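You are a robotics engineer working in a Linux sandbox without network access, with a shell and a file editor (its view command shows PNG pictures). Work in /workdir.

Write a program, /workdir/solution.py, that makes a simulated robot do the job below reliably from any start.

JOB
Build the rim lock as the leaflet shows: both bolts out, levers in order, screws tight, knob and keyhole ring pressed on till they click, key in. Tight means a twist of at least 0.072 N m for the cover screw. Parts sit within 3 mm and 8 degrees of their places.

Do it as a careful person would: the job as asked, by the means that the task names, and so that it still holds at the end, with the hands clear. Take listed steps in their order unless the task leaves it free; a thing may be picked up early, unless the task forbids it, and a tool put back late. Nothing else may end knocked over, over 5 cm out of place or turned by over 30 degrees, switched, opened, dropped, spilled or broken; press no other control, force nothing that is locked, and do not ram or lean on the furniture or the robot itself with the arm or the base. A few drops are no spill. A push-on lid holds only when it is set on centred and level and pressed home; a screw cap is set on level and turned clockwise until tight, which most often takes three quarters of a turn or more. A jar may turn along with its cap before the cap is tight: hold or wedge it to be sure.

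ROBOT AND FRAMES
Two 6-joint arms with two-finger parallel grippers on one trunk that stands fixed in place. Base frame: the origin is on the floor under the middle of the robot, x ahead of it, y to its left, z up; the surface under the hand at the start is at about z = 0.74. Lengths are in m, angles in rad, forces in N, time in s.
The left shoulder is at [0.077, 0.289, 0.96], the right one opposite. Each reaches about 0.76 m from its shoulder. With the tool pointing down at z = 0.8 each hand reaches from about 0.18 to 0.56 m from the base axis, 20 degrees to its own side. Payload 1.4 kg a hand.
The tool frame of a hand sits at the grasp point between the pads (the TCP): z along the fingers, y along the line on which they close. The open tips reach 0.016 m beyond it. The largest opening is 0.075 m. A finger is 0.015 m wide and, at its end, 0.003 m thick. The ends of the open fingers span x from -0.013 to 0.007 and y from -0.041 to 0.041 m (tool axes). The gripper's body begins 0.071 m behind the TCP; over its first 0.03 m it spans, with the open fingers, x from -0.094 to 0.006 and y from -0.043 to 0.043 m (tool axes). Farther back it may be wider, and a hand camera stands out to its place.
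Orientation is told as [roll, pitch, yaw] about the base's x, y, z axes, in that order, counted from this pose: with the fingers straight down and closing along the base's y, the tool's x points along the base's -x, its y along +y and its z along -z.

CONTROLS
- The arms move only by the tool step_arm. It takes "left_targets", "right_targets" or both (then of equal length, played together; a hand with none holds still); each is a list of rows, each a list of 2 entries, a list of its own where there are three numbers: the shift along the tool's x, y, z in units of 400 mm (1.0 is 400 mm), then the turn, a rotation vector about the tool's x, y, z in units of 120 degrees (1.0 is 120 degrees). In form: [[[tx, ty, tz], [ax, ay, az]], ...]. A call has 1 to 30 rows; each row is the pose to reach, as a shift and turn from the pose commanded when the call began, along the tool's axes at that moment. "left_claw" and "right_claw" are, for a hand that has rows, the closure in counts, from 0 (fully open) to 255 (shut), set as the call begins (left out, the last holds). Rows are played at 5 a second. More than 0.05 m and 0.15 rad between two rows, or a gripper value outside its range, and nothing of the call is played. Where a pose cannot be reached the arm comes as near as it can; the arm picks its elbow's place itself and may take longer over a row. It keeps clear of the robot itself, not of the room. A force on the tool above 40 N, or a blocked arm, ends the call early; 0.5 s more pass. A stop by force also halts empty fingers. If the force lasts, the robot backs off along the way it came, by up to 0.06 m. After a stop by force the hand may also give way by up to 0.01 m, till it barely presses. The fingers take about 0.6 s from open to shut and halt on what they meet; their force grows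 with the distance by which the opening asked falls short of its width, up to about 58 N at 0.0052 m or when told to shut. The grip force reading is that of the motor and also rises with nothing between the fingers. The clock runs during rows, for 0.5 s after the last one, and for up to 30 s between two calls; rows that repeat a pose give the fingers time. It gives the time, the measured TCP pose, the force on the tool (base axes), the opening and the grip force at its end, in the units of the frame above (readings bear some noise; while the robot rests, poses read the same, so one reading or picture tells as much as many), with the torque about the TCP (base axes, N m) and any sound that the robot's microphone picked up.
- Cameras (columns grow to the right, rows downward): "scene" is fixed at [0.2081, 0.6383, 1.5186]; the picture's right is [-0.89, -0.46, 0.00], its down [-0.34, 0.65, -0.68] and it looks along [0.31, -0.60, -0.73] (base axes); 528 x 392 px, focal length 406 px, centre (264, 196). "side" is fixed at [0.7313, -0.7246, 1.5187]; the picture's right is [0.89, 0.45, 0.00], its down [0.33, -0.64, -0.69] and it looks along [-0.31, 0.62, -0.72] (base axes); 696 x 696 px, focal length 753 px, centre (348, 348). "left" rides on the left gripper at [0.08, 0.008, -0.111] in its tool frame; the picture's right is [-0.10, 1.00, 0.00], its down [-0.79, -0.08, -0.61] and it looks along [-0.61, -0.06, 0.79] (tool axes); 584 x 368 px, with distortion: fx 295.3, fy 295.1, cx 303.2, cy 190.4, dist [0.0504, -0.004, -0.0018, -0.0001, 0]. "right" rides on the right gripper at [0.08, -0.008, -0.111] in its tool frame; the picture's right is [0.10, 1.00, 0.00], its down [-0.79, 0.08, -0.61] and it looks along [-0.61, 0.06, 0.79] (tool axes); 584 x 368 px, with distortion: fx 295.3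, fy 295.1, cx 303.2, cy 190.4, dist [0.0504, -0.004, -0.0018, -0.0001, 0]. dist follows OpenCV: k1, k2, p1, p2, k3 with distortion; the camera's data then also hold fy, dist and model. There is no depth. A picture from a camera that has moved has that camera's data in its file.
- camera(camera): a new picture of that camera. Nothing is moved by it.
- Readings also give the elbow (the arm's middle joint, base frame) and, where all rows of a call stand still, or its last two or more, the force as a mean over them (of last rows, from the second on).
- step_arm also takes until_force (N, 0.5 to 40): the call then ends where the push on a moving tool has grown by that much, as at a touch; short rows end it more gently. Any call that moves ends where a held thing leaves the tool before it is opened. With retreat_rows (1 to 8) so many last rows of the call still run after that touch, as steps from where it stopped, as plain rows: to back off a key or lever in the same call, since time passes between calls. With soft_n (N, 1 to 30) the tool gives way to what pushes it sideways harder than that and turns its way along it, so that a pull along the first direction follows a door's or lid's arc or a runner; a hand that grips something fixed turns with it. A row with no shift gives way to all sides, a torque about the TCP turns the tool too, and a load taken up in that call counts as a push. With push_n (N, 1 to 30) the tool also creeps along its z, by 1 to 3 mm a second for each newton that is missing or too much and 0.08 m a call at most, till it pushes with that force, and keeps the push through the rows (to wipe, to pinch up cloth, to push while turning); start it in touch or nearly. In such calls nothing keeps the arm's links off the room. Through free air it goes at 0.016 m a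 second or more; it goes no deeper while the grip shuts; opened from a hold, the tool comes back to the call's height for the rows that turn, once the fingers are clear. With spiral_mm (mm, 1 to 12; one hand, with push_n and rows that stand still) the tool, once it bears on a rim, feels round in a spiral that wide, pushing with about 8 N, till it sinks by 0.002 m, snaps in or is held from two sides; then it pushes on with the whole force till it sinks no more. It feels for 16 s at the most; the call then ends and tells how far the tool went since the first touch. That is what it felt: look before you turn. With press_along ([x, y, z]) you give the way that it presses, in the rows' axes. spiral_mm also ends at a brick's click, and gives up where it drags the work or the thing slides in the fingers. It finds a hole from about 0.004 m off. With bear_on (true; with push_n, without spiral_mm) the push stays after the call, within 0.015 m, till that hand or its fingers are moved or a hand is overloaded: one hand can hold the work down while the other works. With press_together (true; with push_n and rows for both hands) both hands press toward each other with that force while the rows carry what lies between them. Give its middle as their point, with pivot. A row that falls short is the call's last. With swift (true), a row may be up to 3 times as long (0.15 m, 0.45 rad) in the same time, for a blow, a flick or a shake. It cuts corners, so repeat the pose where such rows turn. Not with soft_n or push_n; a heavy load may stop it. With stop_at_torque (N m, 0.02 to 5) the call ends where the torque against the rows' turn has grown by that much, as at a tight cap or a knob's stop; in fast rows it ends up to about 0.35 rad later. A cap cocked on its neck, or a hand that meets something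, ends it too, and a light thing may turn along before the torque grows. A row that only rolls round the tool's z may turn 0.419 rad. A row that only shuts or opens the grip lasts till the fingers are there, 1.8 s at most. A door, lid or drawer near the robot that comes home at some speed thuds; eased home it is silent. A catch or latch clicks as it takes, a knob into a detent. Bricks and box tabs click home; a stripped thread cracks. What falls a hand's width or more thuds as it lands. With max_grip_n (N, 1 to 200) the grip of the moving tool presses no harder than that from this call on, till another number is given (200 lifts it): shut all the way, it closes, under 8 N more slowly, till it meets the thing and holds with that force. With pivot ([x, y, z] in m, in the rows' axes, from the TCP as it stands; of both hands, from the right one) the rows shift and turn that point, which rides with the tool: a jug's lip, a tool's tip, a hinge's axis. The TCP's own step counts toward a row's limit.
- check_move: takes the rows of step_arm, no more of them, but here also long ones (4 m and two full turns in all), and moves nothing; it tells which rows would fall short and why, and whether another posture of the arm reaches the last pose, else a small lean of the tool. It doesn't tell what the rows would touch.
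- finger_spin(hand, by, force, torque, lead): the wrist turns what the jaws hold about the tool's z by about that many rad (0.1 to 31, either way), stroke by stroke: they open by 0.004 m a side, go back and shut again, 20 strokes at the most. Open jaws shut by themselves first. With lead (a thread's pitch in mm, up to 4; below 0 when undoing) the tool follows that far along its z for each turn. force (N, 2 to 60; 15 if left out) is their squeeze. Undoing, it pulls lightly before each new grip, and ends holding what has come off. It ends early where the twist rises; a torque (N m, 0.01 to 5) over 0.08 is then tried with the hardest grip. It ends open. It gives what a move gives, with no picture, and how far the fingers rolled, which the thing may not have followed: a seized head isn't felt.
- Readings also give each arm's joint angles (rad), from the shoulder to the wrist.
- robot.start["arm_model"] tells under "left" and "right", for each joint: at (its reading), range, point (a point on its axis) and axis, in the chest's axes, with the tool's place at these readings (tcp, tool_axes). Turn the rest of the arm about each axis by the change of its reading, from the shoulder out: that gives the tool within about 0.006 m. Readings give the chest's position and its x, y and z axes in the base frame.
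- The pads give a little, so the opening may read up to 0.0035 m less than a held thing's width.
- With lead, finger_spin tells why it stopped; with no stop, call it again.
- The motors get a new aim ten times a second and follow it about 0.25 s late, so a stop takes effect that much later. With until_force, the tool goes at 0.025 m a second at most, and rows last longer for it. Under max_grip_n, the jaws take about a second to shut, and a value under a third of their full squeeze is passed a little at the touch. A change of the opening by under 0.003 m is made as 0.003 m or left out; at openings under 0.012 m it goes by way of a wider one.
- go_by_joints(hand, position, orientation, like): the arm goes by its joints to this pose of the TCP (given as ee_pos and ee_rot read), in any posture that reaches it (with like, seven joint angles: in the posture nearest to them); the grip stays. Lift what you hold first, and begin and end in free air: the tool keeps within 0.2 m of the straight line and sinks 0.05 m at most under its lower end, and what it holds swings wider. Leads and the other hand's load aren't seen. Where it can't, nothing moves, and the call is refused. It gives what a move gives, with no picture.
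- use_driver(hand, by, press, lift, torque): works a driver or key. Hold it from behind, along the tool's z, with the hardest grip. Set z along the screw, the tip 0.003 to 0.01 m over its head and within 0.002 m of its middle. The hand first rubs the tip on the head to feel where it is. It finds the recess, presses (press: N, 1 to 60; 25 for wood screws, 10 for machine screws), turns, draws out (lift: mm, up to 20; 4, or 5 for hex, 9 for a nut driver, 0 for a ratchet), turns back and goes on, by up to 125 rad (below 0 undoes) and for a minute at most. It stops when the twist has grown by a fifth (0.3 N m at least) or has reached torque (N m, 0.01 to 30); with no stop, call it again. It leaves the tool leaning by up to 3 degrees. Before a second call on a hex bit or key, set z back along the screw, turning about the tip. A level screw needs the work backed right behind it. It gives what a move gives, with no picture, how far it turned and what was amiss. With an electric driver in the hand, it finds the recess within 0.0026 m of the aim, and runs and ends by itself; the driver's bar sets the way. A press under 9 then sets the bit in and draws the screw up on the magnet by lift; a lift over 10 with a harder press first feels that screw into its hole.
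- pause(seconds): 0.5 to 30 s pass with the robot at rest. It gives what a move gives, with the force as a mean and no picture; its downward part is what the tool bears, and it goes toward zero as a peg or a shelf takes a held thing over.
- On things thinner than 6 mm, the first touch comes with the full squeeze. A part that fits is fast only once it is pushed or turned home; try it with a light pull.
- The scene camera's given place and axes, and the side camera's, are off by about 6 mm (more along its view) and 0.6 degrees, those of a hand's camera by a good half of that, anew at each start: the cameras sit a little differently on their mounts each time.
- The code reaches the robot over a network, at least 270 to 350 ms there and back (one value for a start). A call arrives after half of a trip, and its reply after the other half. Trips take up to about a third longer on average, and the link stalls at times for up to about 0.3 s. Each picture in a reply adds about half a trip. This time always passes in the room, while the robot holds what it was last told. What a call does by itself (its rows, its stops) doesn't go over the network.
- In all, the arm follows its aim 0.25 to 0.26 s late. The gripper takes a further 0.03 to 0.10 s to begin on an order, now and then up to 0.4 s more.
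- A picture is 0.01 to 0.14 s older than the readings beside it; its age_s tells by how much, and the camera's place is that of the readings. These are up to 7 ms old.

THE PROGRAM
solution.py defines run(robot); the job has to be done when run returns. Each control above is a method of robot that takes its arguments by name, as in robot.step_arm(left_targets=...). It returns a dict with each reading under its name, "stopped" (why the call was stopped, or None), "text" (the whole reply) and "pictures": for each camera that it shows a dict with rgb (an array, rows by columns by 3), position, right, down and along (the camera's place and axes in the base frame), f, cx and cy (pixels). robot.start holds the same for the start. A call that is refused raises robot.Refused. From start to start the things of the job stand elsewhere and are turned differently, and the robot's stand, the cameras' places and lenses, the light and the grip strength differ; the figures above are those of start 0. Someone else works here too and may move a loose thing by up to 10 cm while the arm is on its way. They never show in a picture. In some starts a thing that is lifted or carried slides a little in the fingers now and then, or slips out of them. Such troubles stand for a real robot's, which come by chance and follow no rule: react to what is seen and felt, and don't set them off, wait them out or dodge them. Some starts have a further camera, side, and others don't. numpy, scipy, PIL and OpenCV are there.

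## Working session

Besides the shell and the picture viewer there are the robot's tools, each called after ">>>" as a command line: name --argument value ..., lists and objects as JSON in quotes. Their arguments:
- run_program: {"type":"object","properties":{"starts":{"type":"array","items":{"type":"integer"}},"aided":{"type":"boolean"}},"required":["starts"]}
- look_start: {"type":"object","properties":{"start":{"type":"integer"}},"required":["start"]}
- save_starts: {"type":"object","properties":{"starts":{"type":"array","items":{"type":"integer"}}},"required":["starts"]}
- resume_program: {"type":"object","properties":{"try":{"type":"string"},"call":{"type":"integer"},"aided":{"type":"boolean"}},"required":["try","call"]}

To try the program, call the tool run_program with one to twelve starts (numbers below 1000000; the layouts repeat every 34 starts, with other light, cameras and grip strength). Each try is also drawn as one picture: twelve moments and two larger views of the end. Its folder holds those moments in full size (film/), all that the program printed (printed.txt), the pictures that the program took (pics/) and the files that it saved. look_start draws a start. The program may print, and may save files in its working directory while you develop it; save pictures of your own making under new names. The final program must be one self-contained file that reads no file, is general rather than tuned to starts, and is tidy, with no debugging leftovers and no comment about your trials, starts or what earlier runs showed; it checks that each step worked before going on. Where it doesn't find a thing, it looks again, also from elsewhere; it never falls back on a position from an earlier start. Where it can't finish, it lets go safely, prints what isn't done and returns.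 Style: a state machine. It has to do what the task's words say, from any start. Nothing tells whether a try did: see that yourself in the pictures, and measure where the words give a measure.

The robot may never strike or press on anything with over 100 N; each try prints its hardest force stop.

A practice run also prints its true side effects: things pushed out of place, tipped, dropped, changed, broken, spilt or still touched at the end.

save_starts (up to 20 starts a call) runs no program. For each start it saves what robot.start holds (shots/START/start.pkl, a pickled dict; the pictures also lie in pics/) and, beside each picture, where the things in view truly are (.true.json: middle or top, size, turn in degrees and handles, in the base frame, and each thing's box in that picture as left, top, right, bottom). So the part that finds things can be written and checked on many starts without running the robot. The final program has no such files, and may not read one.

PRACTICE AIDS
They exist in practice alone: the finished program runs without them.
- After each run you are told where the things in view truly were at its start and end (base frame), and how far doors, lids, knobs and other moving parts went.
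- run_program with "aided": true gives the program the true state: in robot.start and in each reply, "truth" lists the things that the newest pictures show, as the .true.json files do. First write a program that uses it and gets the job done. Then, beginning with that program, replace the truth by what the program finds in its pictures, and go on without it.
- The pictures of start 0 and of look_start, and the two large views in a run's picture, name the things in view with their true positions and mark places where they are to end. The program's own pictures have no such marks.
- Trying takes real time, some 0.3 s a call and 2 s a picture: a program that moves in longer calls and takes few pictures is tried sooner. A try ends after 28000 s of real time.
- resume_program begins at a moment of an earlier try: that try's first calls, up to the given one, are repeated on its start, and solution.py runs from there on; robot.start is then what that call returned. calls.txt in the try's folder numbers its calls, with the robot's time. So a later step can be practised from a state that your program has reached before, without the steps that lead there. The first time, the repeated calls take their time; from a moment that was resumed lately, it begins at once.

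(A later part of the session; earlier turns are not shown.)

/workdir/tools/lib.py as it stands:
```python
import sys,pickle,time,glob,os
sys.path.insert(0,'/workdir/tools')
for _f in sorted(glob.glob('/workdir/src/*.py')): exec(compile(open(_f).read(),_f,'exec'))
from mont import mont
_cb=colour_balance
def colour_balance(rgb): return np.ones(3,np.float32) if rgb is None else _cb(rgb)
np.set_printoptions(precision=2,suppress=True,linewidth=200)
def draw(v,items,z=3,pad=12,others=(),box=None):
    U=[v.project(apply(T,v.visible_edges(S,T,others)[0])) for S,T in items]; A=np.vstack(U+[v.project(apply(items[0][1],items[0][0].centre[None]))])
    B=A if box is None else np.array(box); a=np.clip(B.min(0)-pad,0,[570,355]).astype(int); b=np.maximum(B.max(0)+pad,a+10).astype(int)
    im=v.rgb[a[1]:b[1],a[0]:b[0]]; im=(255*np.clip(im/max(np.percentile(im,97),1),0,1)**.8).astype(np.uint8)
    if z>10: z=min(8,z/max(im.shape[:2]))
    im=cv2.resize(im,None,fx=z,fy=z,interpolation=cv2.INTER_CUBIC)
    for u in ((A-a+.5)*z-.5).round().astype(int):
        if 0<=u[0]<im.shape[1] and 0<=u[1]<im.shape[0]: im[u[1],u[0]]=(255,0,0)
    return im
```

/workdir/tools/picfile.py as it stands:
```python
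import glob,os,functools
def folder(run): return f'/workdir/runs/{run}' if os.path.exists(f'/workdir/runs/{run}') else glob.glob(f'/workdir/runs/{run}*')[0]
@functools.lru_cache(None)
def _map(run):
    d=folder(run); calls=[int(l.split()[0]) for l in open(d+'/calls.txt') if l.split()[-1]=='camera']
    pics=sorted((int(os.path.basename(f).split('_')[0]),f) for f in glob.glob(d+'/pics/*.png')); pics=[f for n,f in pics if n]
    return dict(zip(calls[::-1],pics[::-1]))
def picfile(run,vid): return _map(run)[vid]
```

```bash
cd /workdir && cat src/i_bench.py src/d_wfit.py; cat tools/story.py; cat tools/ev.py; cat dev/x10.py; ls runs | tail -20
```

```text
# ---------------------------------------------------------------- what is known of the bench

class Bench:
    """The things on the bench, where they are, and the pictures that tell so."""
    HEADROOM, CLOSE = 22, (200, 230, 270, 340, 420)
    SPOTS = np.array(list(itertools.product(range(210, 820, 20), range(-530, 540, 20), [TABLE])))

    def __init__(self, arms):
        self.arms = arms
        self.case, self.rack, self.stand, self.driver = fixtures()
        self.parts = [*works(), *trim()]
        self.named = {part.name: part for part in self.parts}
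        self.things = [self.case, self.rack, self.stand, self.driver, *self.parts]
        self.views, self.bench_views, self.lock_views = [], [], []
        self.rounds = 0
        self.clutter = None

    def others(self, *things):
        return [(other.shape, other.where) for other in self.things if other.where is not None and other not in things]

    def over_lock(self, point, margin):
        return all(np.abs(apply(inv(self.case.where), point)[:2]) < np.add((75, 56), margin))

    def match(self, views, part, where):
        """A match for a part near a pose, by the cue that shows its edges best there."""
        cue = "shade" if self.over_lock(apply(where, part.shape.centre), 5) else part.cue
        return Match(views, part.shape, self.others(part), cue)

    def roof(self, points):
        """The height of whatever stands on the bench beneath or beside each point."""
        heights = self.clutter.roof(points)
        for shape, where in self.others():
            corners = apply(where, np.vstack(shape.corners))
            near = ((points > corners.min(0) - 20) & (points < corners.max(0) + 20))[..., :2].all(-1)
            heights[near] = np.maximum(heights[near], corners[:, 2].max())
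        return heights

    def leaflet_gap(self, points):
        return self.clutter.leaflet_gap(points)

    def use(self, arm):
        """Gets the other arm out of the way of this one."""
        for other in self.arms:
            if other is not arm:
                other.park()
        return arm

    def look_at(self, spot, distances=CLOSE):
        """A picture of a spot from the hand that can see it from most nearly above."""
        def awkwardness(arm):
            tools, flaws = arm.vantages(spot, distances)
            return (flaws + 0.05 * arm.effort(tools)).min(initial=np.inf)
        return self.use(min(self.arms, key=awkwardness)).look_at(spot, distances)

    def look_twice(self, spot, distances=CLOSE, details=()):
        """Two pictures of a spot, and of some details round it, from well apart; none if it is out of reach."""
        pairs = []
        for arm in self.arms:
            tools, flaws = arm.vantages(spot, distances)
            if len(details) and len(tools):
                own = next(view for view in self.bench_views if view.arm is arm)
                flaws += 3 * (1 - clarity(own, tools @ arm.mount, details)).sum(1)
            pairs.append((*arm.stereo(spot, tools, flaws), arm))
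        _, tools, arm = min(pairs, key=lambda pair: pair[0])
        return [self.look_from(arm, tool) for tool in tools]

    def look_from(self, arm, tool):
        self.use(arm).open_wide()
        arm.travel(tool)
        return arm.look()

    # ---- surveying

    def look_round(self):
        """Takes pictures till every spot of the bench has been in plain sight, each time from other places."""
        rng, views, wanted = np.random.default_rng(self.rounds), [], np.ones(len(self.SPOTS), np.float32)
        self.rounds += 1
        for arm in self.arms:
            self.use(arm).open_wide()
            own = arm.sign * self.SPOTS[:, 1] > 0
            tools = np.concatenate([rng.permutation(arm.vantages(spot, [340])[0])[:12] for spot in rng.choice(self.SPOTS[own], 200)])
            clarities, chosen = clarity(arm.look(), tools @ arm.mount, self.SPOTS), []
            while (gains := np.minimum(clarities, wanted) @ (own * wanted ** 2)).max() > 1.5:
                chosen.append(gains.argmax())
                wanted = np.maximum(wanted - clarities[chosen[-1]], 0)
            while chosen:
                views.append(self.look_from(arm, tools[chosen.pop(arm.effort(tools[chosen]).argmin())]))
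        return views

    def calibrate(self, sightings):
        adjust(self.arms, sightings)
        for view in self.views:
            view.arm.place(view)

    def settle_case(self, sightings):
        """Calibrates on the largest group of sightings of the case that agree."""
        poses = [sighting.view.camera @ sighting.seen for sighting in sightings]
        agree = np.array([[np.linalg.norm((a - b)[:3, 3]) < 50 and angle_between(a, b) < 15 for b in poses] for a in poses])
        best = np.argmax(agree @ [sighting.score for sighting in sightings])
        self.case.where = poses[best]
        self.calibrate(list(itertools.compress(sightings, agree[best])))

    def survey(self):
        """Finds the case, measures the arms against it, and then finds everything else."""
        self.bench_views = self.look_round()
        self.views += self.bench_views
        for arm in self.arms:
            own = [view for view in self.views if view.arm is arm]
            arm.find_eye([view.picture for view in own])
            for view in own:
                arm.place(view)
        self.views += [self.look_at(place[:3, 3], [380]) for _, place in likely_places(self.case, pose(), self.views, [], 1)]
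        sightings = list(filter(None, (first_sighting(self.case, view) for view in self.views)))
        if not sightings:
            raise Setback("the lock case was not found")
        self.settle_case(sightings)
        for arm in self.arms[::-1]:
            for tool in varied_vantages(arm, self.case.middle, 6):
                self.views.append(self.look_from(arm, tool))
                sightings += filter(None, [first_sighting(self.case, self.views[-1])])
        self.settle_case(sightings)
        plain = [part for part in self.parts if part.colour != "steel"]
        things = [self.rack, self.stand, *sorted(plain, key=lambda part: -part.shape.radius)]
        for _ in range(2):
            for thing in things:
                self.locate(thing, self.views)
            self.calibrate([sighting for view in self.views for thing in (self.case, *things)
                            if thing.where is not None and (sighting := next_sighting(thing, view, self.others(thing)))])
        self.locate(self.driver, self.views)
        self.named["spindle"].where = None if self.stand.where is None else shifted(self.stand.where, Z * 4)
        for name in ("key", "spring", "first screw", "second screw"):
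            self.identify(self.named[name], self.views)
        self.clutter = Clutter(self.views, self.others())
        for arm in self.arms:
            arm.ground = self
        seats = np.vstack([apply(self.case.where @ part.home, part.shape.some(8)) for part in self.parts])
        self.lock_views = [self.register(view) for view in self.look_twice(self.case.middle, (230, 260, 290), seats)]
        for view in self.bench_views + self.lock_views:
            view.keep(self.things)
        self.views = []

    def sightings(self, thing, views):
        """The places at which some pictures may show a thing, as (likelihood, pose), the likeliest first."""
        for rest in thing.rests:
            bottom = TABLE + apply(rest, np.vstack(thing.shape.corners))[:, 2].min()
            found = search(thing, rest, views, self.others(thing) if bottom < TABLE + 10 else self.others(thing, self.rack))
            if found and found[0][0] > 0.4 * thing.least_score:
                return found
        return []

    def locate(self, thing, views):
        """Looks for a thing in some pictures, and tells how likely it is to lie where it was found."""
        likelihood, where = (self.sightings(thing, views) or [(0, None)])[0]
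        thing.where, thing.tumbled = where if likelihood > thing.least_score / 2 else None, False
        return likelihood

    def identify(self, part, views):
        """Locates a part with close looks at its likeliest places, since from afar a stain or a glint may pass for it."""
        part.where = None
        for _, where in self.sightings(part, views)[:4]:
            views += self.look_twice(apply(where, part.shape.centre))
            if self.locate(part, views) > 0.5 * part.least_score + 0.12:
                break

    def sight_lock(self, view, *in_front):
        """The case's pose as a close picture has it."""
        cover = self.named["cover"]
        anchor, place = (cover, cover.home) if cover.fitted else (self.case, pose())
        match = Match([view], anchor.shape, [*self.others(anchor), *in_front])
        _, found = track(match, anchor.where, pose(anchor.middle), sigmas((1.5, 1.5, 0.6), (0.3, 0.3, 0.7)),
                         (steps(6, 1), steps(6, 1), [0], [0], [0], steps(2, 1)))
        return found @ inv(place)

    def register(self, view):
        """Corrects a picture's camera so that it shows the case where that is known to be."""
        view.camera = self.case.where @ inv(self.sight_lock(view)) @ view.camera
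        return view


class Clutter:
    """Where the table bears something that is none of the known things."""
    HEIGHT, LAYER = 28, 12

    def __init__(self, views, known):
        chart = Chart(views, TABLE + 3, known, "table")
        x, y = np.moveaxis(chart.cells[..., :2], -1, 0)
        taken = ndimage.binary_opening(chart.looks[0] < -0.5, np.ones((4, 4)))
        leaflet = ndimage.binary_opening(taken & (x > LEAFLET_FOOT) & (np.abs(y) < 500), np.ones((12, 50)))
        foot = ndimage.minimum_filter1d(np.where(leaflet, x, np.inf).min(0), 25)
        heights = np.where(leaflet, np.minimum((x - foot) / LEAFLET_SLOPE, LEAFLET_TOP), -1)
        heights[-1] = LEAFLET_TOP
        self.low = chart.low
        self.distances = np.array([ndimage.distance_transform_edt(~solid).astype(np.float16) * Chart.CELL for solid in (
            taken, *[heights >= level for level in range(0, LEAFLET_TOP + 1, self.LAYER)])])

    def _at(self, layers, points):
        cells = np.clip(np.rint((points[..., :2] - self.low) / Chart.CELL), 0, np.array(self.distances.shape[1:]) - 1)
        return self.distances[(layers, *np.moveaxis(cells.astype(int), -1, 0))]

    def gap(self, points):
        return np.maximum(self._at(0, points), points[..., 2] - TABLE - self.HEIGHT)

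    def roof(self, points):
        tall = np.where(points[..., 0] > LEAFLET_FOOT + 80, 100, self.HEIGHT + 10)
        return TABLE + np.where(self._at(0, points) < 20, tall, 10)

    def leaflet_gap(self, points):
        """How far points stay from the leaflet that leans at the back of the bench."""
        up = points[..., 2] - TABLE
        return np.maximum(self._at(1 + up.clip(0, LEAFLET_TOP).astype(int) // self.LAYER, points), up - LEAFLET_TOP)

def twist_about(frame, twist):
    """The motion, in the base frame, of a twist given in the axes of `frame`."""
    return frame @ pose(twist[:3], rot(twist[3:])) @ inv(frame)


def pixel_motion(view, points, frame):
    """How the points' pixels move with each of the six parts of a twist."""
    axes = frame[:3, :3].T
    moves = [*axes, *np.cross(axes[:, None], points - frame[:3, 3])]
    uv = view.project(points)
    return np.stack([(view.project(points + 1e-3 * move) - uv) * 1e3 for move in moves], -1)


class Match:
    """Lays a shape's edges over those in some pictures."""

    def __init__(self, views, shape, others=(), cue="shade"):
        self.views, self.shape, self.others, self.cue = views, shape, others, cue
        self.covariance = None

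    def _edges(self, where, most):
        """For each picture, up to `most` of the visible edge pieces in the shape's own frame."""
        for view in self.views:
            points, tangents = view.visible_edges(self.shape, where, self.others, most)
            if len(points) > 5:
                yield view, points, tangents

    def search(self, guess, frame, *ranges):
        """The best of the poses on a grid of twists (six ranges, in mm and degrees) about `frame`."""
        twists = np.array(list(itertools.product(*ranges))) * sigmas(1, 1)
        total = -1e-4 * np.linalg.norm(twists, axis=1)
        for view, points, tangents in self._edges(guess, 500):
            points, tangents = apply(guess, points), tangents @ guess[:3, :3].T
            uv, normals, lengths = view.outline(points, tangents)
            motion = pixel_motion(view, points, frame).reshape(-1, 6)
            for chunk in np.array_split(np.arange(len(twists)), len(twists) // 2000 + 1):
                moved = uv + (twists[chunk] @ motion.T).reshape(len(chunk), -1, 2)
                contrast = view.contrast(moved, normals, self.cue, coarse=True)
                total[chunk] += (contrast / (contrast + 2)) @ np.minimum(lengths, 1.5)
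        return twist_about(frame, twists[total.argmax()]) @ guess

    def refine(self, guess, frame, doubt, spreads=(2.5, 1.5, 1, 0.7, 0.7)):
        """Least-squares pose near the guess; `doubt` holds the guess's spread in the axes of `frame`."""
        twist, where = np.zeros(6), guess
        for step, spread in enumerate(spreads):
            if step in (0, len(spreads) - 2):
                edges = list(self._edges(where, 2500))
            normal, pull = np.diag(doubt ** -2.0), -twist / doubt ** 2
            for view, points, tangents in edges:
                points = apply(where, points)
                uv, normals, lengths = view.outline(points, tangents @ where[:3, :3].T)
                offsets, trust = view.edge_offsets(uv, normals, spread, self.cue)
                rows = np.einsum("nik,ni->nk", pixel_motion(view, points, frame), normals)
                weights = trust * np.minimum(lengths, 1.5) / (2 + spread ** 2)
                normal += (rows.T * weights) @ rows
                pull += rows.T @ (weights * offsets)
            twist += np.linalg.solve(normal, pull * (1.5 if step < len(spreads) - 1 else 1))
            where = twist_about(frame, twist) @ guess
        axes = np.kron(np.eye(2), frame[:3, :3])
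        self.covariance = axes @ np.linalg.inv(normal) @ axes.T
        return where

    def ribbing(self, view, where):
        """A factor for how plainly a picture shows the coils of a spring; 1 if it cannot tell."""
        if self.shape is not SPRING or np.linalg.norm(view.eye - where[:3, 3]) > 280:
            return 1.0
        points = apply(where, [(x, 0, z) for x in (-2, 0, 2) for z in steps(9, 0.5)])
        uv, normals, _ = view.outline(points, where[:3, 2])
        contrast = view.contrast(uv, normals[:, ::-1] * (1, -1), "shade")[view.sees(points, self.others)]
        return (np.sum(0.3 + 2.5 * contrast / (contrast + 3)) + 10) / (len(contrast) + 10)

    def score(self, where):
        """The share, from 0 to 1, of the shape's visible edges that the pictures bear out."""
        found, expected = 0.0, 15.0
        for view, points, tangents in self._edges(where, 1500):
            uv, normals, lengths = view.outline(apply(where, points), tangents @ where[:3, :3].T)
            found += view.edge_offsets(uv, normals, 0.7, self.cue)[1] @ np.minimum(lengths, 1.5) * self.ribbing(view, where)
            expected += np.minimum(lengths, 1.5).sum()
        return found / expected
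"""story.py RUN…: per part, the time taken and what happened"""
import sys,re,os
for run in sys.argv[1:]:
    L=open(f'/workdir/runs/{os.path.basename(run)}/log.txt').read().split('\n'); print('##',run); part=None; t0=0; notes=[]; tot={}; last=None
    for l in L:
        m=re.match(r' *(\d+) +([\d.]+) (.*)',l)
        if not m: continue
        c,t,s=int(m[1]),float(m[2]),m[3]
        if s.startswith('== '):
            st=s.split()[1]; p=s[4+len(st):s.index(' (real')]
            if last: tot[last[0]]=tot.get(last[0],0)+t-last[1]
            last=(st,t)
            if p!=part:
                if notes!=['direct'] and part: print(' ',part,'%.0f s:'%(t-t0),' '.join(notes))
                part,t0,notes=p,t,[]
        elif 'plan ' in s and 'cost' in s: notes.append(re.search(r'(direct|relay|handover|drag)',s)[1])
        elif s.startswith('SETBACK'): notes.append('!%d:%s'%(c,re.sub(r"SETBACK (\w+).*Setback\(.(.*).\)",r'\1:\2',s).replace(' is not ',' not ').replace('the ','').replace(part,'')[:34].replace(' ','_')))
    print(' ',part,'%.0f s:'%(t-t0),' '.join(notes)); print('  ',{k:round(v) for k,v in tot.items() if v>20})
from lib import *
from picfile import picfile
def folder(run): return f'/workdir/runs/{run}' if os.path.exists(f'/workdir/runs/{run}') else glob.glob(f'/workdir/runs/{run}*')[0]
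class Lazy(View):
    def __init__(s,r,run):
        s.file=picfile(r['origin'] or run,r['vid']); s._rgb=None; View.__init__(s,r['picture'],r['camera'])
        s.side,s.opening,s.mount,s.reading,s.vid=r['side'],r['opening'],r['mount'],r['reading'],r['vid']; s.shapes=hand_shapes(s.opening); s.hand=[(a,inv(s.mount)@w) for a,w in s.shapes]; s.tool=s.camera@inv(s.mount)
    @property
    def rgb(s):
        if s._rgb is None: s._rgb=cv2.imread(s.file)[:,:,::-1].copy()
        return s._rgb
    @rgb.setter
    def rgb(s,v): pass
def events(run,more=None):
    f=open(folder(run)+'/events.pkl','rb'); V={}; F=[]
    while True:
        try: e=pickle.load(f)
        except Exception: break
        if e[0]=='view': V[e[1]['vid']]=Lazy(e[1],run)
        elif e[0]=='fit':
            _,kind,ids,sh,others,guess,found,score,call=e; G=globals(); o=R(); o.kind,o.views,o.name,o.shape,o.guess,o.found,o.score,o.call=kind,[V[i] for i in ids],sh,G.get(sh),guess,found,score,call
            o.others=[(G[s],w) for s,w in others if s]; F.append(o)
        elif more is not None: more.append((e,dict(V)))
    return V,F
class R: pass
def show(run,picks,size=520,cols=3,guess=False):
    """picks: list of 'vid' or 'vid:SHAPE' (crop round that shape); all fits of the view are drawn"""
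    V,F=events(run); ims=[]; labels=[]
    for p in picks:
        vid,*rest=str(p).split(':'); v=V[int(vid)]; fs=[f for f in F if v.vid in [u.vid for u in f.views]]
        items=[(f.shape,f.guess if guess else f.found) for f in fs]; box=None; pad=12
        if rest and rest[0]=='all': box=[(0,0),(583,367)]
        elif rest and rest[0][0].isdigit(): b=list(map(int,rest[0].split(','))); box=[b[:2],b[2:]]; pad=0
        elif rest:
            f=next(f for f in fs if f.name==rest[0]); box=v.project(apply(f.found,f.shape.skin)); box=np.clip(box,0,[583,367]); pad=22
        U=[(w:=next(u for u in f.views if u.vid==v.vid)).project(apply(T,w.visible_edges(f.shape,T,f.others)[0])) for f,(S,T) in zip(fs,items)]
        B=np.vstack(U) if box is None else np.array(box); 
        if not len(B): B=np.array([(0,0),(583,367)])
        a=np.clip(B.min(0)-pad,0,[570,355]).astype(int); b=np.maximum(B.max(0)+pad,a+10).astype(int)
        im=v.rgb[a[1]:b[1],a[0]:b[0]]; im=(255*np.clip(im/max(np.percentile(im,97),1),0,1)**.7).astype(np.uint8); z=size/max(im.shape[:2])
        im=cv2.resize(im,None,fx=z,fy=z,interpolation=cv2.INTER_CUBIC)
        for A,c in zip(U,[(255,0,0),(0,255,0),(0,255,255),(255,0,255),(255,255,0)]*3):
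            for u in ((A-a+.5)*z-.5).round().astype(int):
                if 0<=u[0]<im.shape[1] and 0<=u[1]<im.shape[0]: im[u[1],u[0]]=c
        ims.append(im); labels.append('v%s '%vid+' '.join('%s %.2f'%(f.name[:5],f.score) for f in fs))
    mont(ims,cols,labels=labels)
if __name__=='__main__':
    a=sys.argv[2:]; kw={k:int(v) for k,v in (x.split('=') for x in a if '=' in x)}
    show(sys.argv[1],[x for x in a if '=' not in x],**kw)

def screw_down(self):
    self.part.fast = True; return self.check
Job.screw_down = screw_down
_sv = Job.survey
def survey(self):
    r = _sv(self)
    for p in self.bench.parts:
        if 'lever' in p.name or p.name in ('deadbolt', 'latch', 'spring'): p.fitted = True
    return r
Job.survey = survey
040_start123
044_start119
044_start120
044_start123
044_start125
044_start126
044_start127
044_start128
044_start130
044_start131
044_start132
045_start131
046_start119
046_start120
046_start123
046_start125
046_start126
046_start130
046_start132
046_start133
```

```bash
cd /workdir && python3 tools/story.py runs/046_start1* 2>&1 | cut -c1-260; grep -n "spindle" runs/046_start126/log.txt | head -20
```

```text
## runs/046_start119
  None 488 s: 
  first screw 176 s: relay direct
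  rose 145 s: direct !417:check:_not_seen_in_its_place
  key 248 s: handover
  None 11 s: 
   {'survey': 488, 'pick': 370, 'fit': 412, 'check': 172, 'set_down': 24, 'find': 44, 'press_home': 75, 'hand_over': 53}
## runs/046_start120
  None 626 s: 
  follower 295 s: direct !244:check:_not_seen_in_its_place relay direct
  first screw 153 s: relay direct
  second screw 453 s: relay !452:pick:fingers_missed_ handover !517:fit:_sits_badly_in_fingers handover !582:hand_over:fingers_missed_ !586:put_back:there_is_no_place_to_set_ !590:put_back:there_is_no_place_to_set_ !594:put_back:there_is_no_place_to_set_ !598:
   {'survey': 626, 'pick': 316, 'fit': 124, 'check': 64, 'recover': 71, 'find': 178, 'set_down': 60, 'hand_over': 136}
## runs/046_start123
  None 493 s: 
  follower 192 s: direct !198:check:_not_seen_in_its_place direct
  first screw 170 s: relay direct
  knob 217 s: relay direct
  key 154 s: handover
  None 11 s: 
   {'survey': 493, 'pick': 474, 'fit': 362, 'check': 182, 'find': 30, 'set_down': 44, 'press_home': 69, 'hand_over': 52}
## runs/046_start125
  None 378 s: 
  first screw 149 s: relay direct
  second screw 162 s: relay direct
  rose 255 s: drag drag drag direct
  key 1088 s: handover !709:pick:fingers_missed_ handover !744:pick:fingers_missed_ handover !780:pick:fingers_missed_ handover !814:pick:fingers_missed_ handover !847:pick:fingers_missed_ handover !881:pick:fingers_missed_ handover !907:pick:_not_where_it_was
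   {'survey': 378, 'pick': 775, 'fit': 252, 'check': 134, 'set_down': 44, 'drag': 78, 'find': 782, 'press_home': 113, 'recover': 43}
## runs/046_start126
  None 477 s: 
  first screw 164 s: relay direct
  spindle 474 s: direct !367:fit:a_pose_is_out_of_left_arm's_re direct !434:fit:_would_not_go_in direct !449:pick:_not_where_it_was direct
  keyhole ring 179 s: direct !561:pick:stopped_in_row_6_(right_hand) direct
  key 463 s: handover !769:fit:_would_not_go_in handover
  None 11 s: 
   {'survey': 477, 'pick': 550, 'fit': 635, 'check': 194, 'set_down': 84, 'find': 103, 'press_home': 79, 'hand_over': 103}
## runs/046_start130
  None 482 s: 
  first screw 227 s: relay !250:pick:fingers_missed_ relay direct
  second screw 166 s: relay direct
  spindle 514 s: direct !454:fit:_would_not_go_in direct !522:fit:_would_not_go_in direct
  rose 370 s: drag drag drag drag drag direct
  key 150 s: handover
  None 7 s: 
   {'survey': 482, 'pick': 516, 'fit': 631, 'check': 150, 'find': 193, 'set_down': 88, 'drag': 131, 'press_home': 83, 'hand_over': 58}
## runs/046_start132
  None 482 s: 
  follower 340 s: direct !204:check:_not_seen_in_its_place direct !260:check:_not_seen_in_its_place direct
  first screw 153 s: relay direct
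  second screw 256 s: relay direct !461:pick:_not_in_fingers_as_it_should_ direct !482:pick:fingers_missed_ direct
  rose 158 s: drag direct
  key 145 s: handover
  None 11 s: 
   {'survey': 482, 'pick': 574, 'fit': 381, 'check': 207, 'find': 142, 'set_down': 48, 'drag': 28, 'press_home': 80, 'hand_over': 59}
## runs/046_start133
  None 492 s: 
  second screw 195 s: direct !295:pick:fingers_missed_ relay direct
  spindle 445 s: direct !438:fit:_would_not_go_in direct !459:pick:fingers_missed_ handover
  key 424 s: handover !757:fit:_would_not_go_in handover
  None 9 s: 
   {'survey': 492, 'pick': 497, 'fit': 631, 'check': 179, 'find': 81, 'set_down': 57, 'hand_over': 154, 'press_home': 89}
233: 342  909.6 == choose spindle (real 1168 s, cpu 136 s, 395 MB)
235: 342  909.6 == pick spindle (real 1169 s, cpu 137 s, 395 MB)
248: 360  951.5 == fit spindle (real 1204 s, cpu 137 s, 395 MB)
255: 367  968.6 SETBACK fit spindle Setback("a pose is out of the left arm's reach")
256: 367  968.6 == recover spindle (real 1225 s, cpu 138 s, 395 MB)
257: 368  971.0 == put_back spindle (real 1227 s, cpu 138 s, 395 MB)
258: 368  971.0 == set_down spindle (real 1228 s, cpu 139 s, 395 MB)
264: 378  994.4 == choose spindle (real 1256 s, cpu 139 s, 395 MB)
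266: 378  994.4 == pick spindle (real 1257 s, cpu 140 s, 395 MB)
279: 394 1022.2 == fit spindle (real 1286 s, cpu 140 s, 395 MB)
292: 407 1071.2     FEEL spindle False calls 6 [-1.1 0.5 25.9][-0.4 -0.1 0.1]
302: 416 1107.5     FEEL spindle False calls 6 [-0.1 0.6 23.6][-0.1 -0.2 0.1]
312: 425 1143.9     FEEL spindle False calls 6 [2.3 1.9 22.7][-0.5 -0.1 0.3]
322: 434 1180.7     FEEL spindle False calls 6 [2.9 1.8 23.8][-0.1 0.1 0.1]
323: 434 1180.7 SETBACK fit spindle Setback('the spindle would not go in')
324: 434 1180.7 == recover spindle (real 1705 s, cpu 142 s, 395 MB)
325: 435 1182.5 == put_back spindle (real 1711 s, cpu 142 s, 395 MB)
326: 435 1182.5 == set_down spindle (real 1712 s, cpu 142 s, 395 MB)
332: 445 1205.3 == choose spindle (real 1739 s, cpu 143 s, 395 MB)
334: 445 1205.3 == pick spindle (real 1739 s, cpu 143 s, 395 MB)
```

```bash
cd /workdir && sed -n 233,323p runs/046_start126/log.txt | cut -c1-200
```

```text
 342  909.6 == choose spindle (real 1168 s, cpu 136 s, 395 MB)
 342  909.6    plan left cost 1.4 width 7.7 at [455.1 185.7 770.9] tilt 30° direct
 342  909.6 == pick spindle (real 1169 s, cpu 137 s, 395 MB)
 344  921.0     travel right 11.4 s [0.6 0.5 -0.2][-0.1 0.2 0.4]
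 345  922.6     opening left 23.2 -> 23.0 tool went [-1.1 0.6 0.2]
 347  931.6     travel left 9.0 s [-0.5 1.6 0.0][-0.2 0.1 0.5]
 349  932.9    track v[349] SPINDLE score 0.52 moved [0.4 0.2 -0.0][0.0 0.0 0.1]
 350  936.5       ease  [0.2 0.0 -1.0][0.0 -0.1 -0.1]
 352  937.8    track v[352] SPINDLE score 0.52 moved [0.3 0.7 -0.0][0.0 0.1 -1.1]
 353  941.5       ease onward [-0.5 0.9 -0.3][-0.0 -0.1 0.0]
 353  941.5     landed in 1 [-0.5 0.9 -0.3][-0.0 -0.1 0.0] ()
 354  944.7     opening left 0.0 -> 7.4 tool went [0.2 -0.1 -1.1]
 355  946.3     opening left 0.0 -> 7.4 tool went [0.0 0.0 0.0]
 357  947.6    track v[357] SPINDLE score 0.50 moved [-4.0 -2.2 -5.8][-4.0 5.4 1.7]
 360  951.5    track v[360] SPINDLE score 0.55 moved [-0.2 -0.4 0.1][-0.7 0.6 0.1]
 360  951.5 == fit spindle (real 1204 s, cpu 137 s, 395 MB)
 362  962.8     travel left 11.3 s [1.4 1.9 -0.6][0.2 -0.3 -0.1]
 364  964.1    track v[364] SPINDLE score 0.42 moved [0.1 0.2 0.0][0.3 -0.3 0.1]
 364  964.1    track v[364] COVER score 0.58 moved [0.5 -0.5 -0.2][0.0 -0.0 -0.1]
 365  967.3       ease  [0.2 -0.7 -0.2][0.0 -0.2 -0.2]
 367  968.6    track v[367] SPINDLE score 0.44 moved [0.1 0.2 -0.0][0.5 -0.4 0.1]
 367  968.6    track v[367] COVER score 0.59 moved [0.9 -0.5 -0.2][0.0 -0.1 -0.0]
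 367  968.6 SETBACK fit spindle Setback("a pose is out of the left arm's reach")
 367  968.6 == recover spindle (real 1225 s, cpu 138 s, 395 MB)
 368  971.0 == put_back spindle (real 1227 s, cpu 138 s, 395 MB)
 368  971.0 == set_down spindle (real 1228 s, cpu 139 s, 395 MB)
 370  982.4     travel left 11.4 s [-0.3 0.0 0.6][-0.3 -0.2 0.2]
 372  983.7    track v[372] SPINDLE score 0.48 moved [-0.1 -0.0 -0.0][-0.1 0.2 0.2]
 373  988.3       ease onward [-2.5 1.2 -2.7][0.2 0.4 -0.0]
 375  991.3     opening left 23.2 -> 23.4 tool went [-0.0 0.0 0.0]
 378  994.4    track v[378] SPINDLE score 0.39 moved [4.6 5.4 -0.8][0.7 -0.6 1.7]
 378  994.4 == choose spindle (real 1256 s, cpu 139 s, 395 MB)
 378  994.4    plan left cost 1.4 width 7.7 at [339.0 215.4 766.2] tilt 31° direct
 378  994.4 == pick spindle (real 1257 s, cpu 140 s, 395 MB)
 379  997.1     opening left 23.2 -> 23.4 tool went [-0.0 -0.1 -0.0]
 380  999.1     travel left 2.0 s [-1.1 -0.4 -1.3][0.4 -0.1 -0.3]
 382 1000.5    track v[382] SPINDLE score 0.48 moved [-0.2 1.2 -0.0][-0.0 0.0 0.1]
 383 1003.8       ease  [-0.1 0.0 -0.0][0.0 -0.1 0.0]
 385 1005.1    track v[385] SPINDLE score 0.51 moved [-0.3 -1.2 -0.1][-0.1 0.0 -0.7]
 386 1008.8       ease onward [-0.5 0.5 -0.9][-0.1 -0.1 0.2]
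 387 1012.0       ease onward [-1.1 0.9 -1.2][0.2 0.0 -0.0]
 387 1012.0     landed in 2 [-0.9 0.7 -0.8][0.2 0.0 -0.0] ()
 388 1015.5     opening left 0.0 -> 7.4 tool went [-0.3 0.2 -0.7]
 389 1017.1     opening left 0.0 -> 6.6 tool went [0.0 0.0 0.0]
 391 1018.4    track v[391] SPINDLE score 0.52 moved [-4.5 -5.8 -5.3][-6.8 5.5 -3.4]
 394 1022.2    track v[394] SPINDLE score 0.43 moved [0.1 0.3 -0.1][0.3 0.2 0.1]
 394 1022.2 == fit spindle (real 1286 s, cpu 140 s, 395 MB)
 396 1033.2     travel left 11.0 s [1.2 0.2 1.7][-0.1 -0.3 -0.3]
 398 1034.5    track v[398] SPINDLE score 0.51 moved [0.1 -0.2 -0.0][-0.2 -0.3 -0.2]
 398 1034.5    track v[398] COVER score 0.58 moved [0.2 0.4 -0.4][0.1 -0.0 -0.0]
 399 1037.7       ease  [-0.6 -0.5 -0.2][0.2 0.0 -0.1]
 401 1039.0    track v[401] SPINDLE score 0.41 moved [-0.1 -0.1 -0.0][0.0 -0.1 0.0]
 401 1039.0    track v[401] COVER score 0.58 moved [0.3 0.3 -0.2][-0.0 -0.0 -0.0]
 402 1046.0      tap [0.0 0.0] rim 33.5 swing 2.0 -> [-1.7 2.0 27.5]
 403 1048.9      push -> [-1.8 -0.6 25.9]
 404 1051.7      push -> [-1.5 -4.1 25.8]
 405 1058.3      tap [-1.2 1.5] rim 25.8 swing 3.5 -> [-0.7 0.8 25.7]
 406 1064.8      tap [-1.0 1.2] rim 25.7 swing 5.0 -> [-0.3 0.7 25.5]
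 407 1071.2      tap [-2.0 1.8] rim 25.5 swing 5.0 -> [-1.1 0.5 25.9]
 407 1071.2     FEEL spindle False calls 6 [-1.1 0.5 25.9][-0.4 -0.1 0.1]
 408 1074.0       ease  [-1.0 -0.1 -0.6][-0.0 0.1 -0.0]
 410 1075.3    track v[410] SPINDLE score 0.54 moved [0.3 -0.1 -2.2][0.0 -0.8 -0.9]
 410 1075.3    track v[410] COVER score 0.59 moved [0.2 0.1 -0.3][-0.0 -0.0 -0.1]
 411 1082.3      tap [0.2 1.5] rim 33.5 swing 2.0 -> [-0.9 4.8 27.7]
 412 1085.2      push -> [-1.6 3.5 23.3]
 413 1088.0      push -> [-0.2 0.6 23.4]
 414 1094.6      tap [-0.8 1.5] rim 23.4 swing 3.5 -> [0.6 0.7 23.4]
 415 1101.0      tap [-0.5 1.5] rim 23.4 swing 5.0 -> [1.7 1.7 23.2]
 416 1107.5      tap [-1.5 1.5] rim 23.2 swing 5.0 -> [-0.1 0.6 23.6]
 416 1107.5     FEEL spindle False calls 6 [-0.1 0.6 23.6][-0.1 -0.2 0.1]
 417 1110.4       ease  [-2.0 -0.7 -2.1][0.1 0.0 -0.2]
 419 1111.7    track v[419] SPINDLE score 0.51 moved [-0.2 -0.3 -0.1][-0.3 0.1 0.0]
 419 1111.7    track v[419] COVER score 0.60 moved [-0.7 -0.1 -0.2][-0.1 -0.0 -0.2]
 420 1118.7      tap [0.8 1.5] rim 33.5 swing 2.0 -> [0.8 4.6 26.8]
 421 1121.6      push -> [-0.3 2.7 23.3]
 422 1124.4      push -> [0.1 0.1 22.8]
 423 1130.8      tap [0.5 1.5] rim 22.8 swing 3.5 -> [1.3 0.9 23.3]
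 424 1137.5      tap [0.8 1.5] rim 23.3 swing 5.0 -> [1.9 1.5 23.0]
 425 1143.9      tap [-0.2 1.5] rim 23.0 swing 5.0 -> [2.3 1.9 22.7]
 425 1143.9     FEEL spindle False calls 6 [2.3 1.9 22.7][-0.5 -0.1 0.3]
 426 1146.7       ease  [-0.8 0.0 0.1][0.3 -0.0 -0.2]
 428 1148.0    track v[428] SPINDLE score 0.54 moved [-0.1 -0.3 -0.0][-0.2 -0.0 -0.1]
 428 1148.0    track v[428] COVER score 0.57 moved [-0.0 -0.1 -0.4][0.0 -0.1 -0.1]
 429 1155.0      tap [2.0 1.5] rim 33.5 swing 2.0 -> [0.9 4.5 26.8]
 430 1157.9      push -> [0.6 2.6 23.3]
 431 1160.7      push -> [1.1 0.1 23.1]
 432 1167.3      tap [0.8 1.5] rim 23.1 swing 3.5 -> [2.3 0.7 23.1]
 433 1174.1      tap [0.5 1.5] rim 23.1 swing 5.0 -> [1.5 0.8 22.8]
 434 1180.7      tap [1.5 1.5] rim 22.8 swing 5.0 -> [2.9 1.8 23.8]
 434 1180.7     FEEL spindle False calls 6 [2.9 1.8 23.8][-0.1 0.1 0.1]
 434 1180.7 SETBACK fit spindle Setback('the spindle would not go in')
```

```bash
cd /workdir && cat dev/wrap.py | cut -c1-260
```

```text
# ================================================================ development wrapper
import zlib, pickle, time, io, os, traceback
VERBOSE = False
class Tap:
    def __init__(s, robot, calls=0): s.r, s.start, s.calls, s.t, s.last = robot, robot.start, calls, 0.0, None
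    def __getattr__(s, name):
        def call(**kw):
            out = getattr(s.r, name)(**kw); s.calls += 1; s.t = out.get('time', s.t); s.last = out
            odd = [l for l in out.get('text', '').split('\n') if l and not l.startswith(('left_', 'right_', 'chest', 'time', 'stops so far', 'left joints allow', 'right joints allow'))]
            if odd and name != 'camera': say('   <%s %s> %s' % (name, {k: v for k, v in kw.items() if 'targets' not in k and k != 'press_along'}, ' | '.join(odd)[:500]), {k: out[k] for k in out if 'sound' in k})
            return out
        return call
_LOG = open('log.txt', 'w'); _EV = open('events.pkl', 'wb'); _TAP = [None]; _JOB = [None]; _N = [0]
def say(*a):
    t = _TAP[0]; print('%4d %6.1f' % (t.calls, t.t), *a, file=_LOG, flush=True)
def f1(v): return '[' + ' '.join('%.1f' % x for x in v) + ']'
def tw(t): return f1(t[:3]) + f1(np.degrees(t[3:]))
def _name(shape): return next((k for k, v in globals().items() if v is shape), None)
def _rec(v): return dict(vid=v.vid, origin=getattr(v, 'origin', None), picture=dict(v.picture, rgb=None), camera=v.camera, side=v.arm.side, opening=v.opening, mount=v.arm.mount, reading=v.reading)
def _vid(v):
    pickle.dump(('view', _rec(v)), _EV); return v.vid
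_look = Arm.look
def look(self):
    v = _look(self); v.vid, v.opening = _TAP[0].calls, self.opening; return v
Arm.look = look
_scene = lambda d: {t.name: w for t, w in d.items()}
_add, _examine, _convincing, _suspects = Hunt.add, Hunt.examine, Hunt.convincing, Hunt.suspects
def add(self, view, before=None):
    pickle.dump(('add', self.part.name, _vid(view), before and _vid(before), before and _scene(before.scene), {t.name: t.where for t in self.bench.things}, _TAP[0].calls), _EV); _EV.flush()
    self.views = getattr(self, 'views', []) + [view.vid]
    return _add(self, view, before)
def examine(self, spot):
    say('   EXAMINE', f1(spot)); self.fits = []; r = _examine(self, spot)
    pickle.dump(('examine', self.part.name, list(getattr(self, 'views', [])), spot, self.part.where, self.fits, _TAP[0].calls), _EV); _EV.flush()
    say('   fits', ' '.join('%.2f' % s for s, _ in self.fits), 'views', getattr(self, 'views', [])[-8:], '->', r, r and (f1(self.part.middle), 'tumbled' * self.part.tumbled, 'up', np.round(self.part.where[2, :3], 2))); return r
_hfit = Hunt.fit
def hfit(self, views, guess):
    r = _hfit(self, views, guess); self.fits.append(r); return r
def convincing(self, score, agreement):
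    say('   CONVINCING', self.part.name, 'score %.2f agreement %.2f' % (score, agreement)); return _convincing(self, score, agreement)
def suspects(self, last):
    r = _suspects(self, last); say('   suspects', *[f1(s[:2]) for s in r[:6]], 'last', f1(last)); return r
Hunt.add, Hunt.examine, Hunt.convincing, Hunt.suspects, Hunt.fit = add, examine, convincing, suspects, hfit
_step = Job.step
def step(self, state):
    def traced():
        try: return state()
        except Exception as e:
            say('SETBACK', state.__name__, self.part and self.part.name, repr(e) if isinstance(e, Setback) else traceback.format_exc()); raise
    traced.__name__ = state.__name__
    return _step(self, traced)
Job.step = step
_press = Arm.press
def press(self):
    t = self.tool; _press(self); say('    pressed', self.clicked, tw(twist_between(t, self.tool, 10 * Z)))
Arm.press = press
_tp = Arm.try_play
def try_play(self, aims, **k):
    r = _tp(self, aims, **k); F = np.array(self.reply[self.side + '_wrist_force'])
    if np.linalg.norm(F) > 12: say('      force', f1(F))
    return r
Arm.try_play = try_play
def _fit(kind, views, shape, others, guess, found, score):
    ids = [_vid(v) for v in views]
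    pickle.dump(('fit', kind, ids, _name(shape), [(_name(s), w) for s, w in others], guess, found, score, _TAP[0].calls), _EV); _EV.flush()
    say('   %s v%s %s score %.2f moved %s' % (kind, ids, _name(shape), score, tw(twist_between(guess, found, shape.centre))))
_track = track
def track(match, guess, *a, **k):
    s, f = _track(match, guess, *a, **k); _fit('track', match.views, match.shape, match.others, guess, f, s); return s, f
_ease = Arm.ease
def ease(self, target, *onward, **k):
    _ease(self, target, *onward, **k); say('      ease', 'onward' * bool(onward), tw(twist_between((target, *onward)[-1], self.tool, TIPS)))
Arm.ease = ease
_land = Arm.land
def land(self, target, *a):
    c = _TAP[0].calls; _land(self, target, *a); say('    landed in', _TAP[0].calls - c, tw(twist_between(target, self.tool, 16 * Z)), a[2:] and a[2])
Arm.land = land
_tap, _push, _feel, _line = Hold.tap, Hold.push, Hold.feel_in, Hold.line_up
def tap(self, home, spot, rim, swing):
    r = _tap(self, home, spot, rim, swing); say('     tap', f1(spot), 'rim %.1f swing %.1f' % (rim, swing), '->', f1(r)); return r
def push(self, home, start):
    r = _push(self, home, start); say('     push ->', f1(r)); return r
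def feel_in(self, home):
    c = _TAP[0].calls; r = _feel(self, home); say('    FEEL', self.part.name, r, 'calls', _TAP[0].calls - c, tw(twist_between(home, self.where, self.part.tip))); return r
def line_up(self, home):
    c = _TAP[0].calls; _line(self, home); say('    lined up in', _TAP[0].calls - c, f1(self.offset(home) @ home[:3, :3]))
Hold.tap, Hold.push, Hold.feel_in, Hold.line_up = tap, push, feel_in, line_up
_travel = Arm.travel
def travel(self, target):
    t = _TAP[0].t; _travel(self, target); say('    travel %s %.1f s' % (self.side, _TAP[0].t - t), tw(twist_between(target, self.tool, (0, 0, 0))))
Arm.travel = travel
_so = Arm.set_opening
def set_opening(self, width, *a):
    t = self.tool; _so(self, width, *a); say('    opening %s %.1f -> %.1f' % (self.side, width, self.opening), 'tool went', f1((self.tool - t)[:3, 3]))
Arm.set_opening = set_opening
_cb = colour_balance
def colour_balance(rgb): return np.ones(3, np.float32) if rgb is None else _cb(rgb)
KEEP = ('where', 'tumbled', 'fitted', 'failed_grips', 'fast')
def snapshot(job, state):
    b = job.bench; things = b.things
    d = dict(start=dict(_TAP[0].start), state=state.__name__, part=job.part and job.part.name, calls=_TAP[0].calls,
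             arms=[{k: v for k, v in vars(a).items() if k not in ('robot', 'linkage', 'reply', 'ground')} for a in b.arms],
             things={t.name: {k: getattr(t, k) for k in KEEP if hasattr(t, k)} for t in things},
             bench={k: v for k, v in vars(b).items() if k in ('rounds',)}, clutter=b.clutter and vars(b.clutter))
    if d['clutter'] and not os.path.exists('clutter.pkl'): pickle.dump({k: v if k == 'low' else np.clip(v, 0, 40).astype(np.int8) for k, v in d['clutter'].items()}, open('clutter.pkl', 'wb'))
    d['clutter'] = bool(d['clutter']); d['job'] = dict(last_seen=job.last_seen, setbacks=job.setbacks)
    d['refs'] = {k: [dict(_rec(v), scene=_scene(v.scene)) for v in getattr(b, k)] for k in ('bench_views', 'lock_views')}
    d['start']['pictures'] = {k: dict(p, rgb=None) for k, p in d['start']['pictures'].items()}
    grip = lambda g: g and vars(g); side = lambda a: a and b.arms.index(a)
    if job.plan: p = job.plan; d['plan'] = (p.cost, side(p.arm), grip(p.grip), p.stop, side(p.taker), grip(p.taker_grip), p.drag)
    if job.hold: h = job.hold; d['hold'] = (side(h.arm), grip(h.grip), {k: v for k, v in vars(h).items() if k not in ('bench', 'arm', 'part', 'grip')})
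    os.makedirs('snap', exist_ok=True); pickle.dump(d, open('snap/%d.pkl' % d['calls'], 'wb'))
    if d['state'] == 'fasten': pickle.dump(d, open('snap/%d.fasten' % d['calls'], 'wb'))
def restore(d, tap):
    tap.start, tap.calls = d['start'], d['calls']; job = Job(tap); b = job.bench
    for a, v in zip(b.arms, d['arms']): vars(a).update(v)
    for t in b.things: vars(t).update(d["things"].get(t.name, {}))
    vars(b).update(d['bench'])
    if d['clutter']: b.clutter = Clutter.__new__(Clutter); vars(b.clutter).update(d['clutter'])
    for a in b.arms:
        if b.clutter: a.ground = b
    vars(job).update(d.get('job', {}))
    for k, recs in d.get('refs', {}).items():
        for r in recs:
            v = View(dict(r['picture'], rgb=cv2.imdecode(r['jpg'], 1)), r['camera']); v.arm = next(a for a in b.arms if a.side == r['side'])
            v.balance = v.arm.balance; v.vid, v.origin, v.opening, v.reading, v.shapes = r['vid'], r['origin'], r['opening'], r['reading'], hand_shapes(r['opening'])
            v.hand = [(s, inv(v.arm.mount) @ w) for s, w in v.shapes]; v.scene = {t: r["scene"].get(t.name) for t in b.things}; getattr(b, k).append(v)
    b.views = list(b.bench_views)
    job.part = d['part'] and b.named[d['part']]
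    grip = lambda g: g and Grip(**{'slack': 8.0, **g}); arm = lambda k: None if k is None else b.arms[k]
    if 'plan' in d: p = d['plan']; job.plan = Plan(p[0], arm(p[1]), grip(p[2]), p[3], arm(p[4]), grip(p[5]), *p[6:])
    if 'hold' in d:
        h = job.hold = Hold.__new__(Hold); h.bench, h.arm, h.part, h.grip = b, arm(d['hold'][0]), job.part, grip(d['hold'][1]); vars(h).update(d['hold'][2])
    return job, getattr(job, d['state'])
def run(robot):
    tap = _TAP[0] = Tap(robot); Tap.Refused = robot.Refused; t0 = time.time()
    if RESUME: job, state = restore(pickle.loads(zlib.decompress(__import__('base64').b85decode(RESUME))), tap)
    else: job = Job(tap); state = job.survey
    _JOB[0] = job
    if START_STATE: state = getattr(job, START_STATE)
    while state:
        snapshot(job, state); name = state.__name__
        if STOP(job, name): break
        say('==', name, job.part and job.part.name, '(real %.0f s, cpu %.0f s, %d MB)' % (time.time() - t0, time.process_time(), __import__('resource').getrusage(0).ru_maxrss // 1024))
        try:
            state = job.step(state) if hasattr(job, 'step') else state()
        except Exception as e:
            say(traceback.format_exc()); print('EXC', name, job.part and job.part.name, repr(e)); break
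        if name == 'choose' and job.plan and job.plan.arm:
            p = job.plan; tilt = lambda T: '%.0f°' % np.degrees(np.arccos(-T[2, 2]))
            say('   plan', p.arm.side, 'cost %.1f' % p.cost, 'width', p.grip.width, 'at', f1(job.part.middle), 'tilt', tilt(job.part.where @ p.grip.tool), 'drag ' + f1(p.drag) if p.drag is not None else 'handover' if p.taker else 'relay to ' + f1(p.stop[:3, 3]
    print('calls', tap.calls, 'sim %.0f' % tap.t, 'real %.0f' % (time.time() - t0), 'fitted', sum(p.fitted for p in job.bench.parts))
```

```bash
cd /workdir && rm -f /tmp/a.png; export OMP_NUM_THREADS=1; python3 tools/ev.py 046_start126 352:SPINDLE 357:SPINDLE 360:SPINDLE 391:SPINDLE 401:SPINDLE 410:SPINDLE size=500 cols=3
```

```text
(no output)
```

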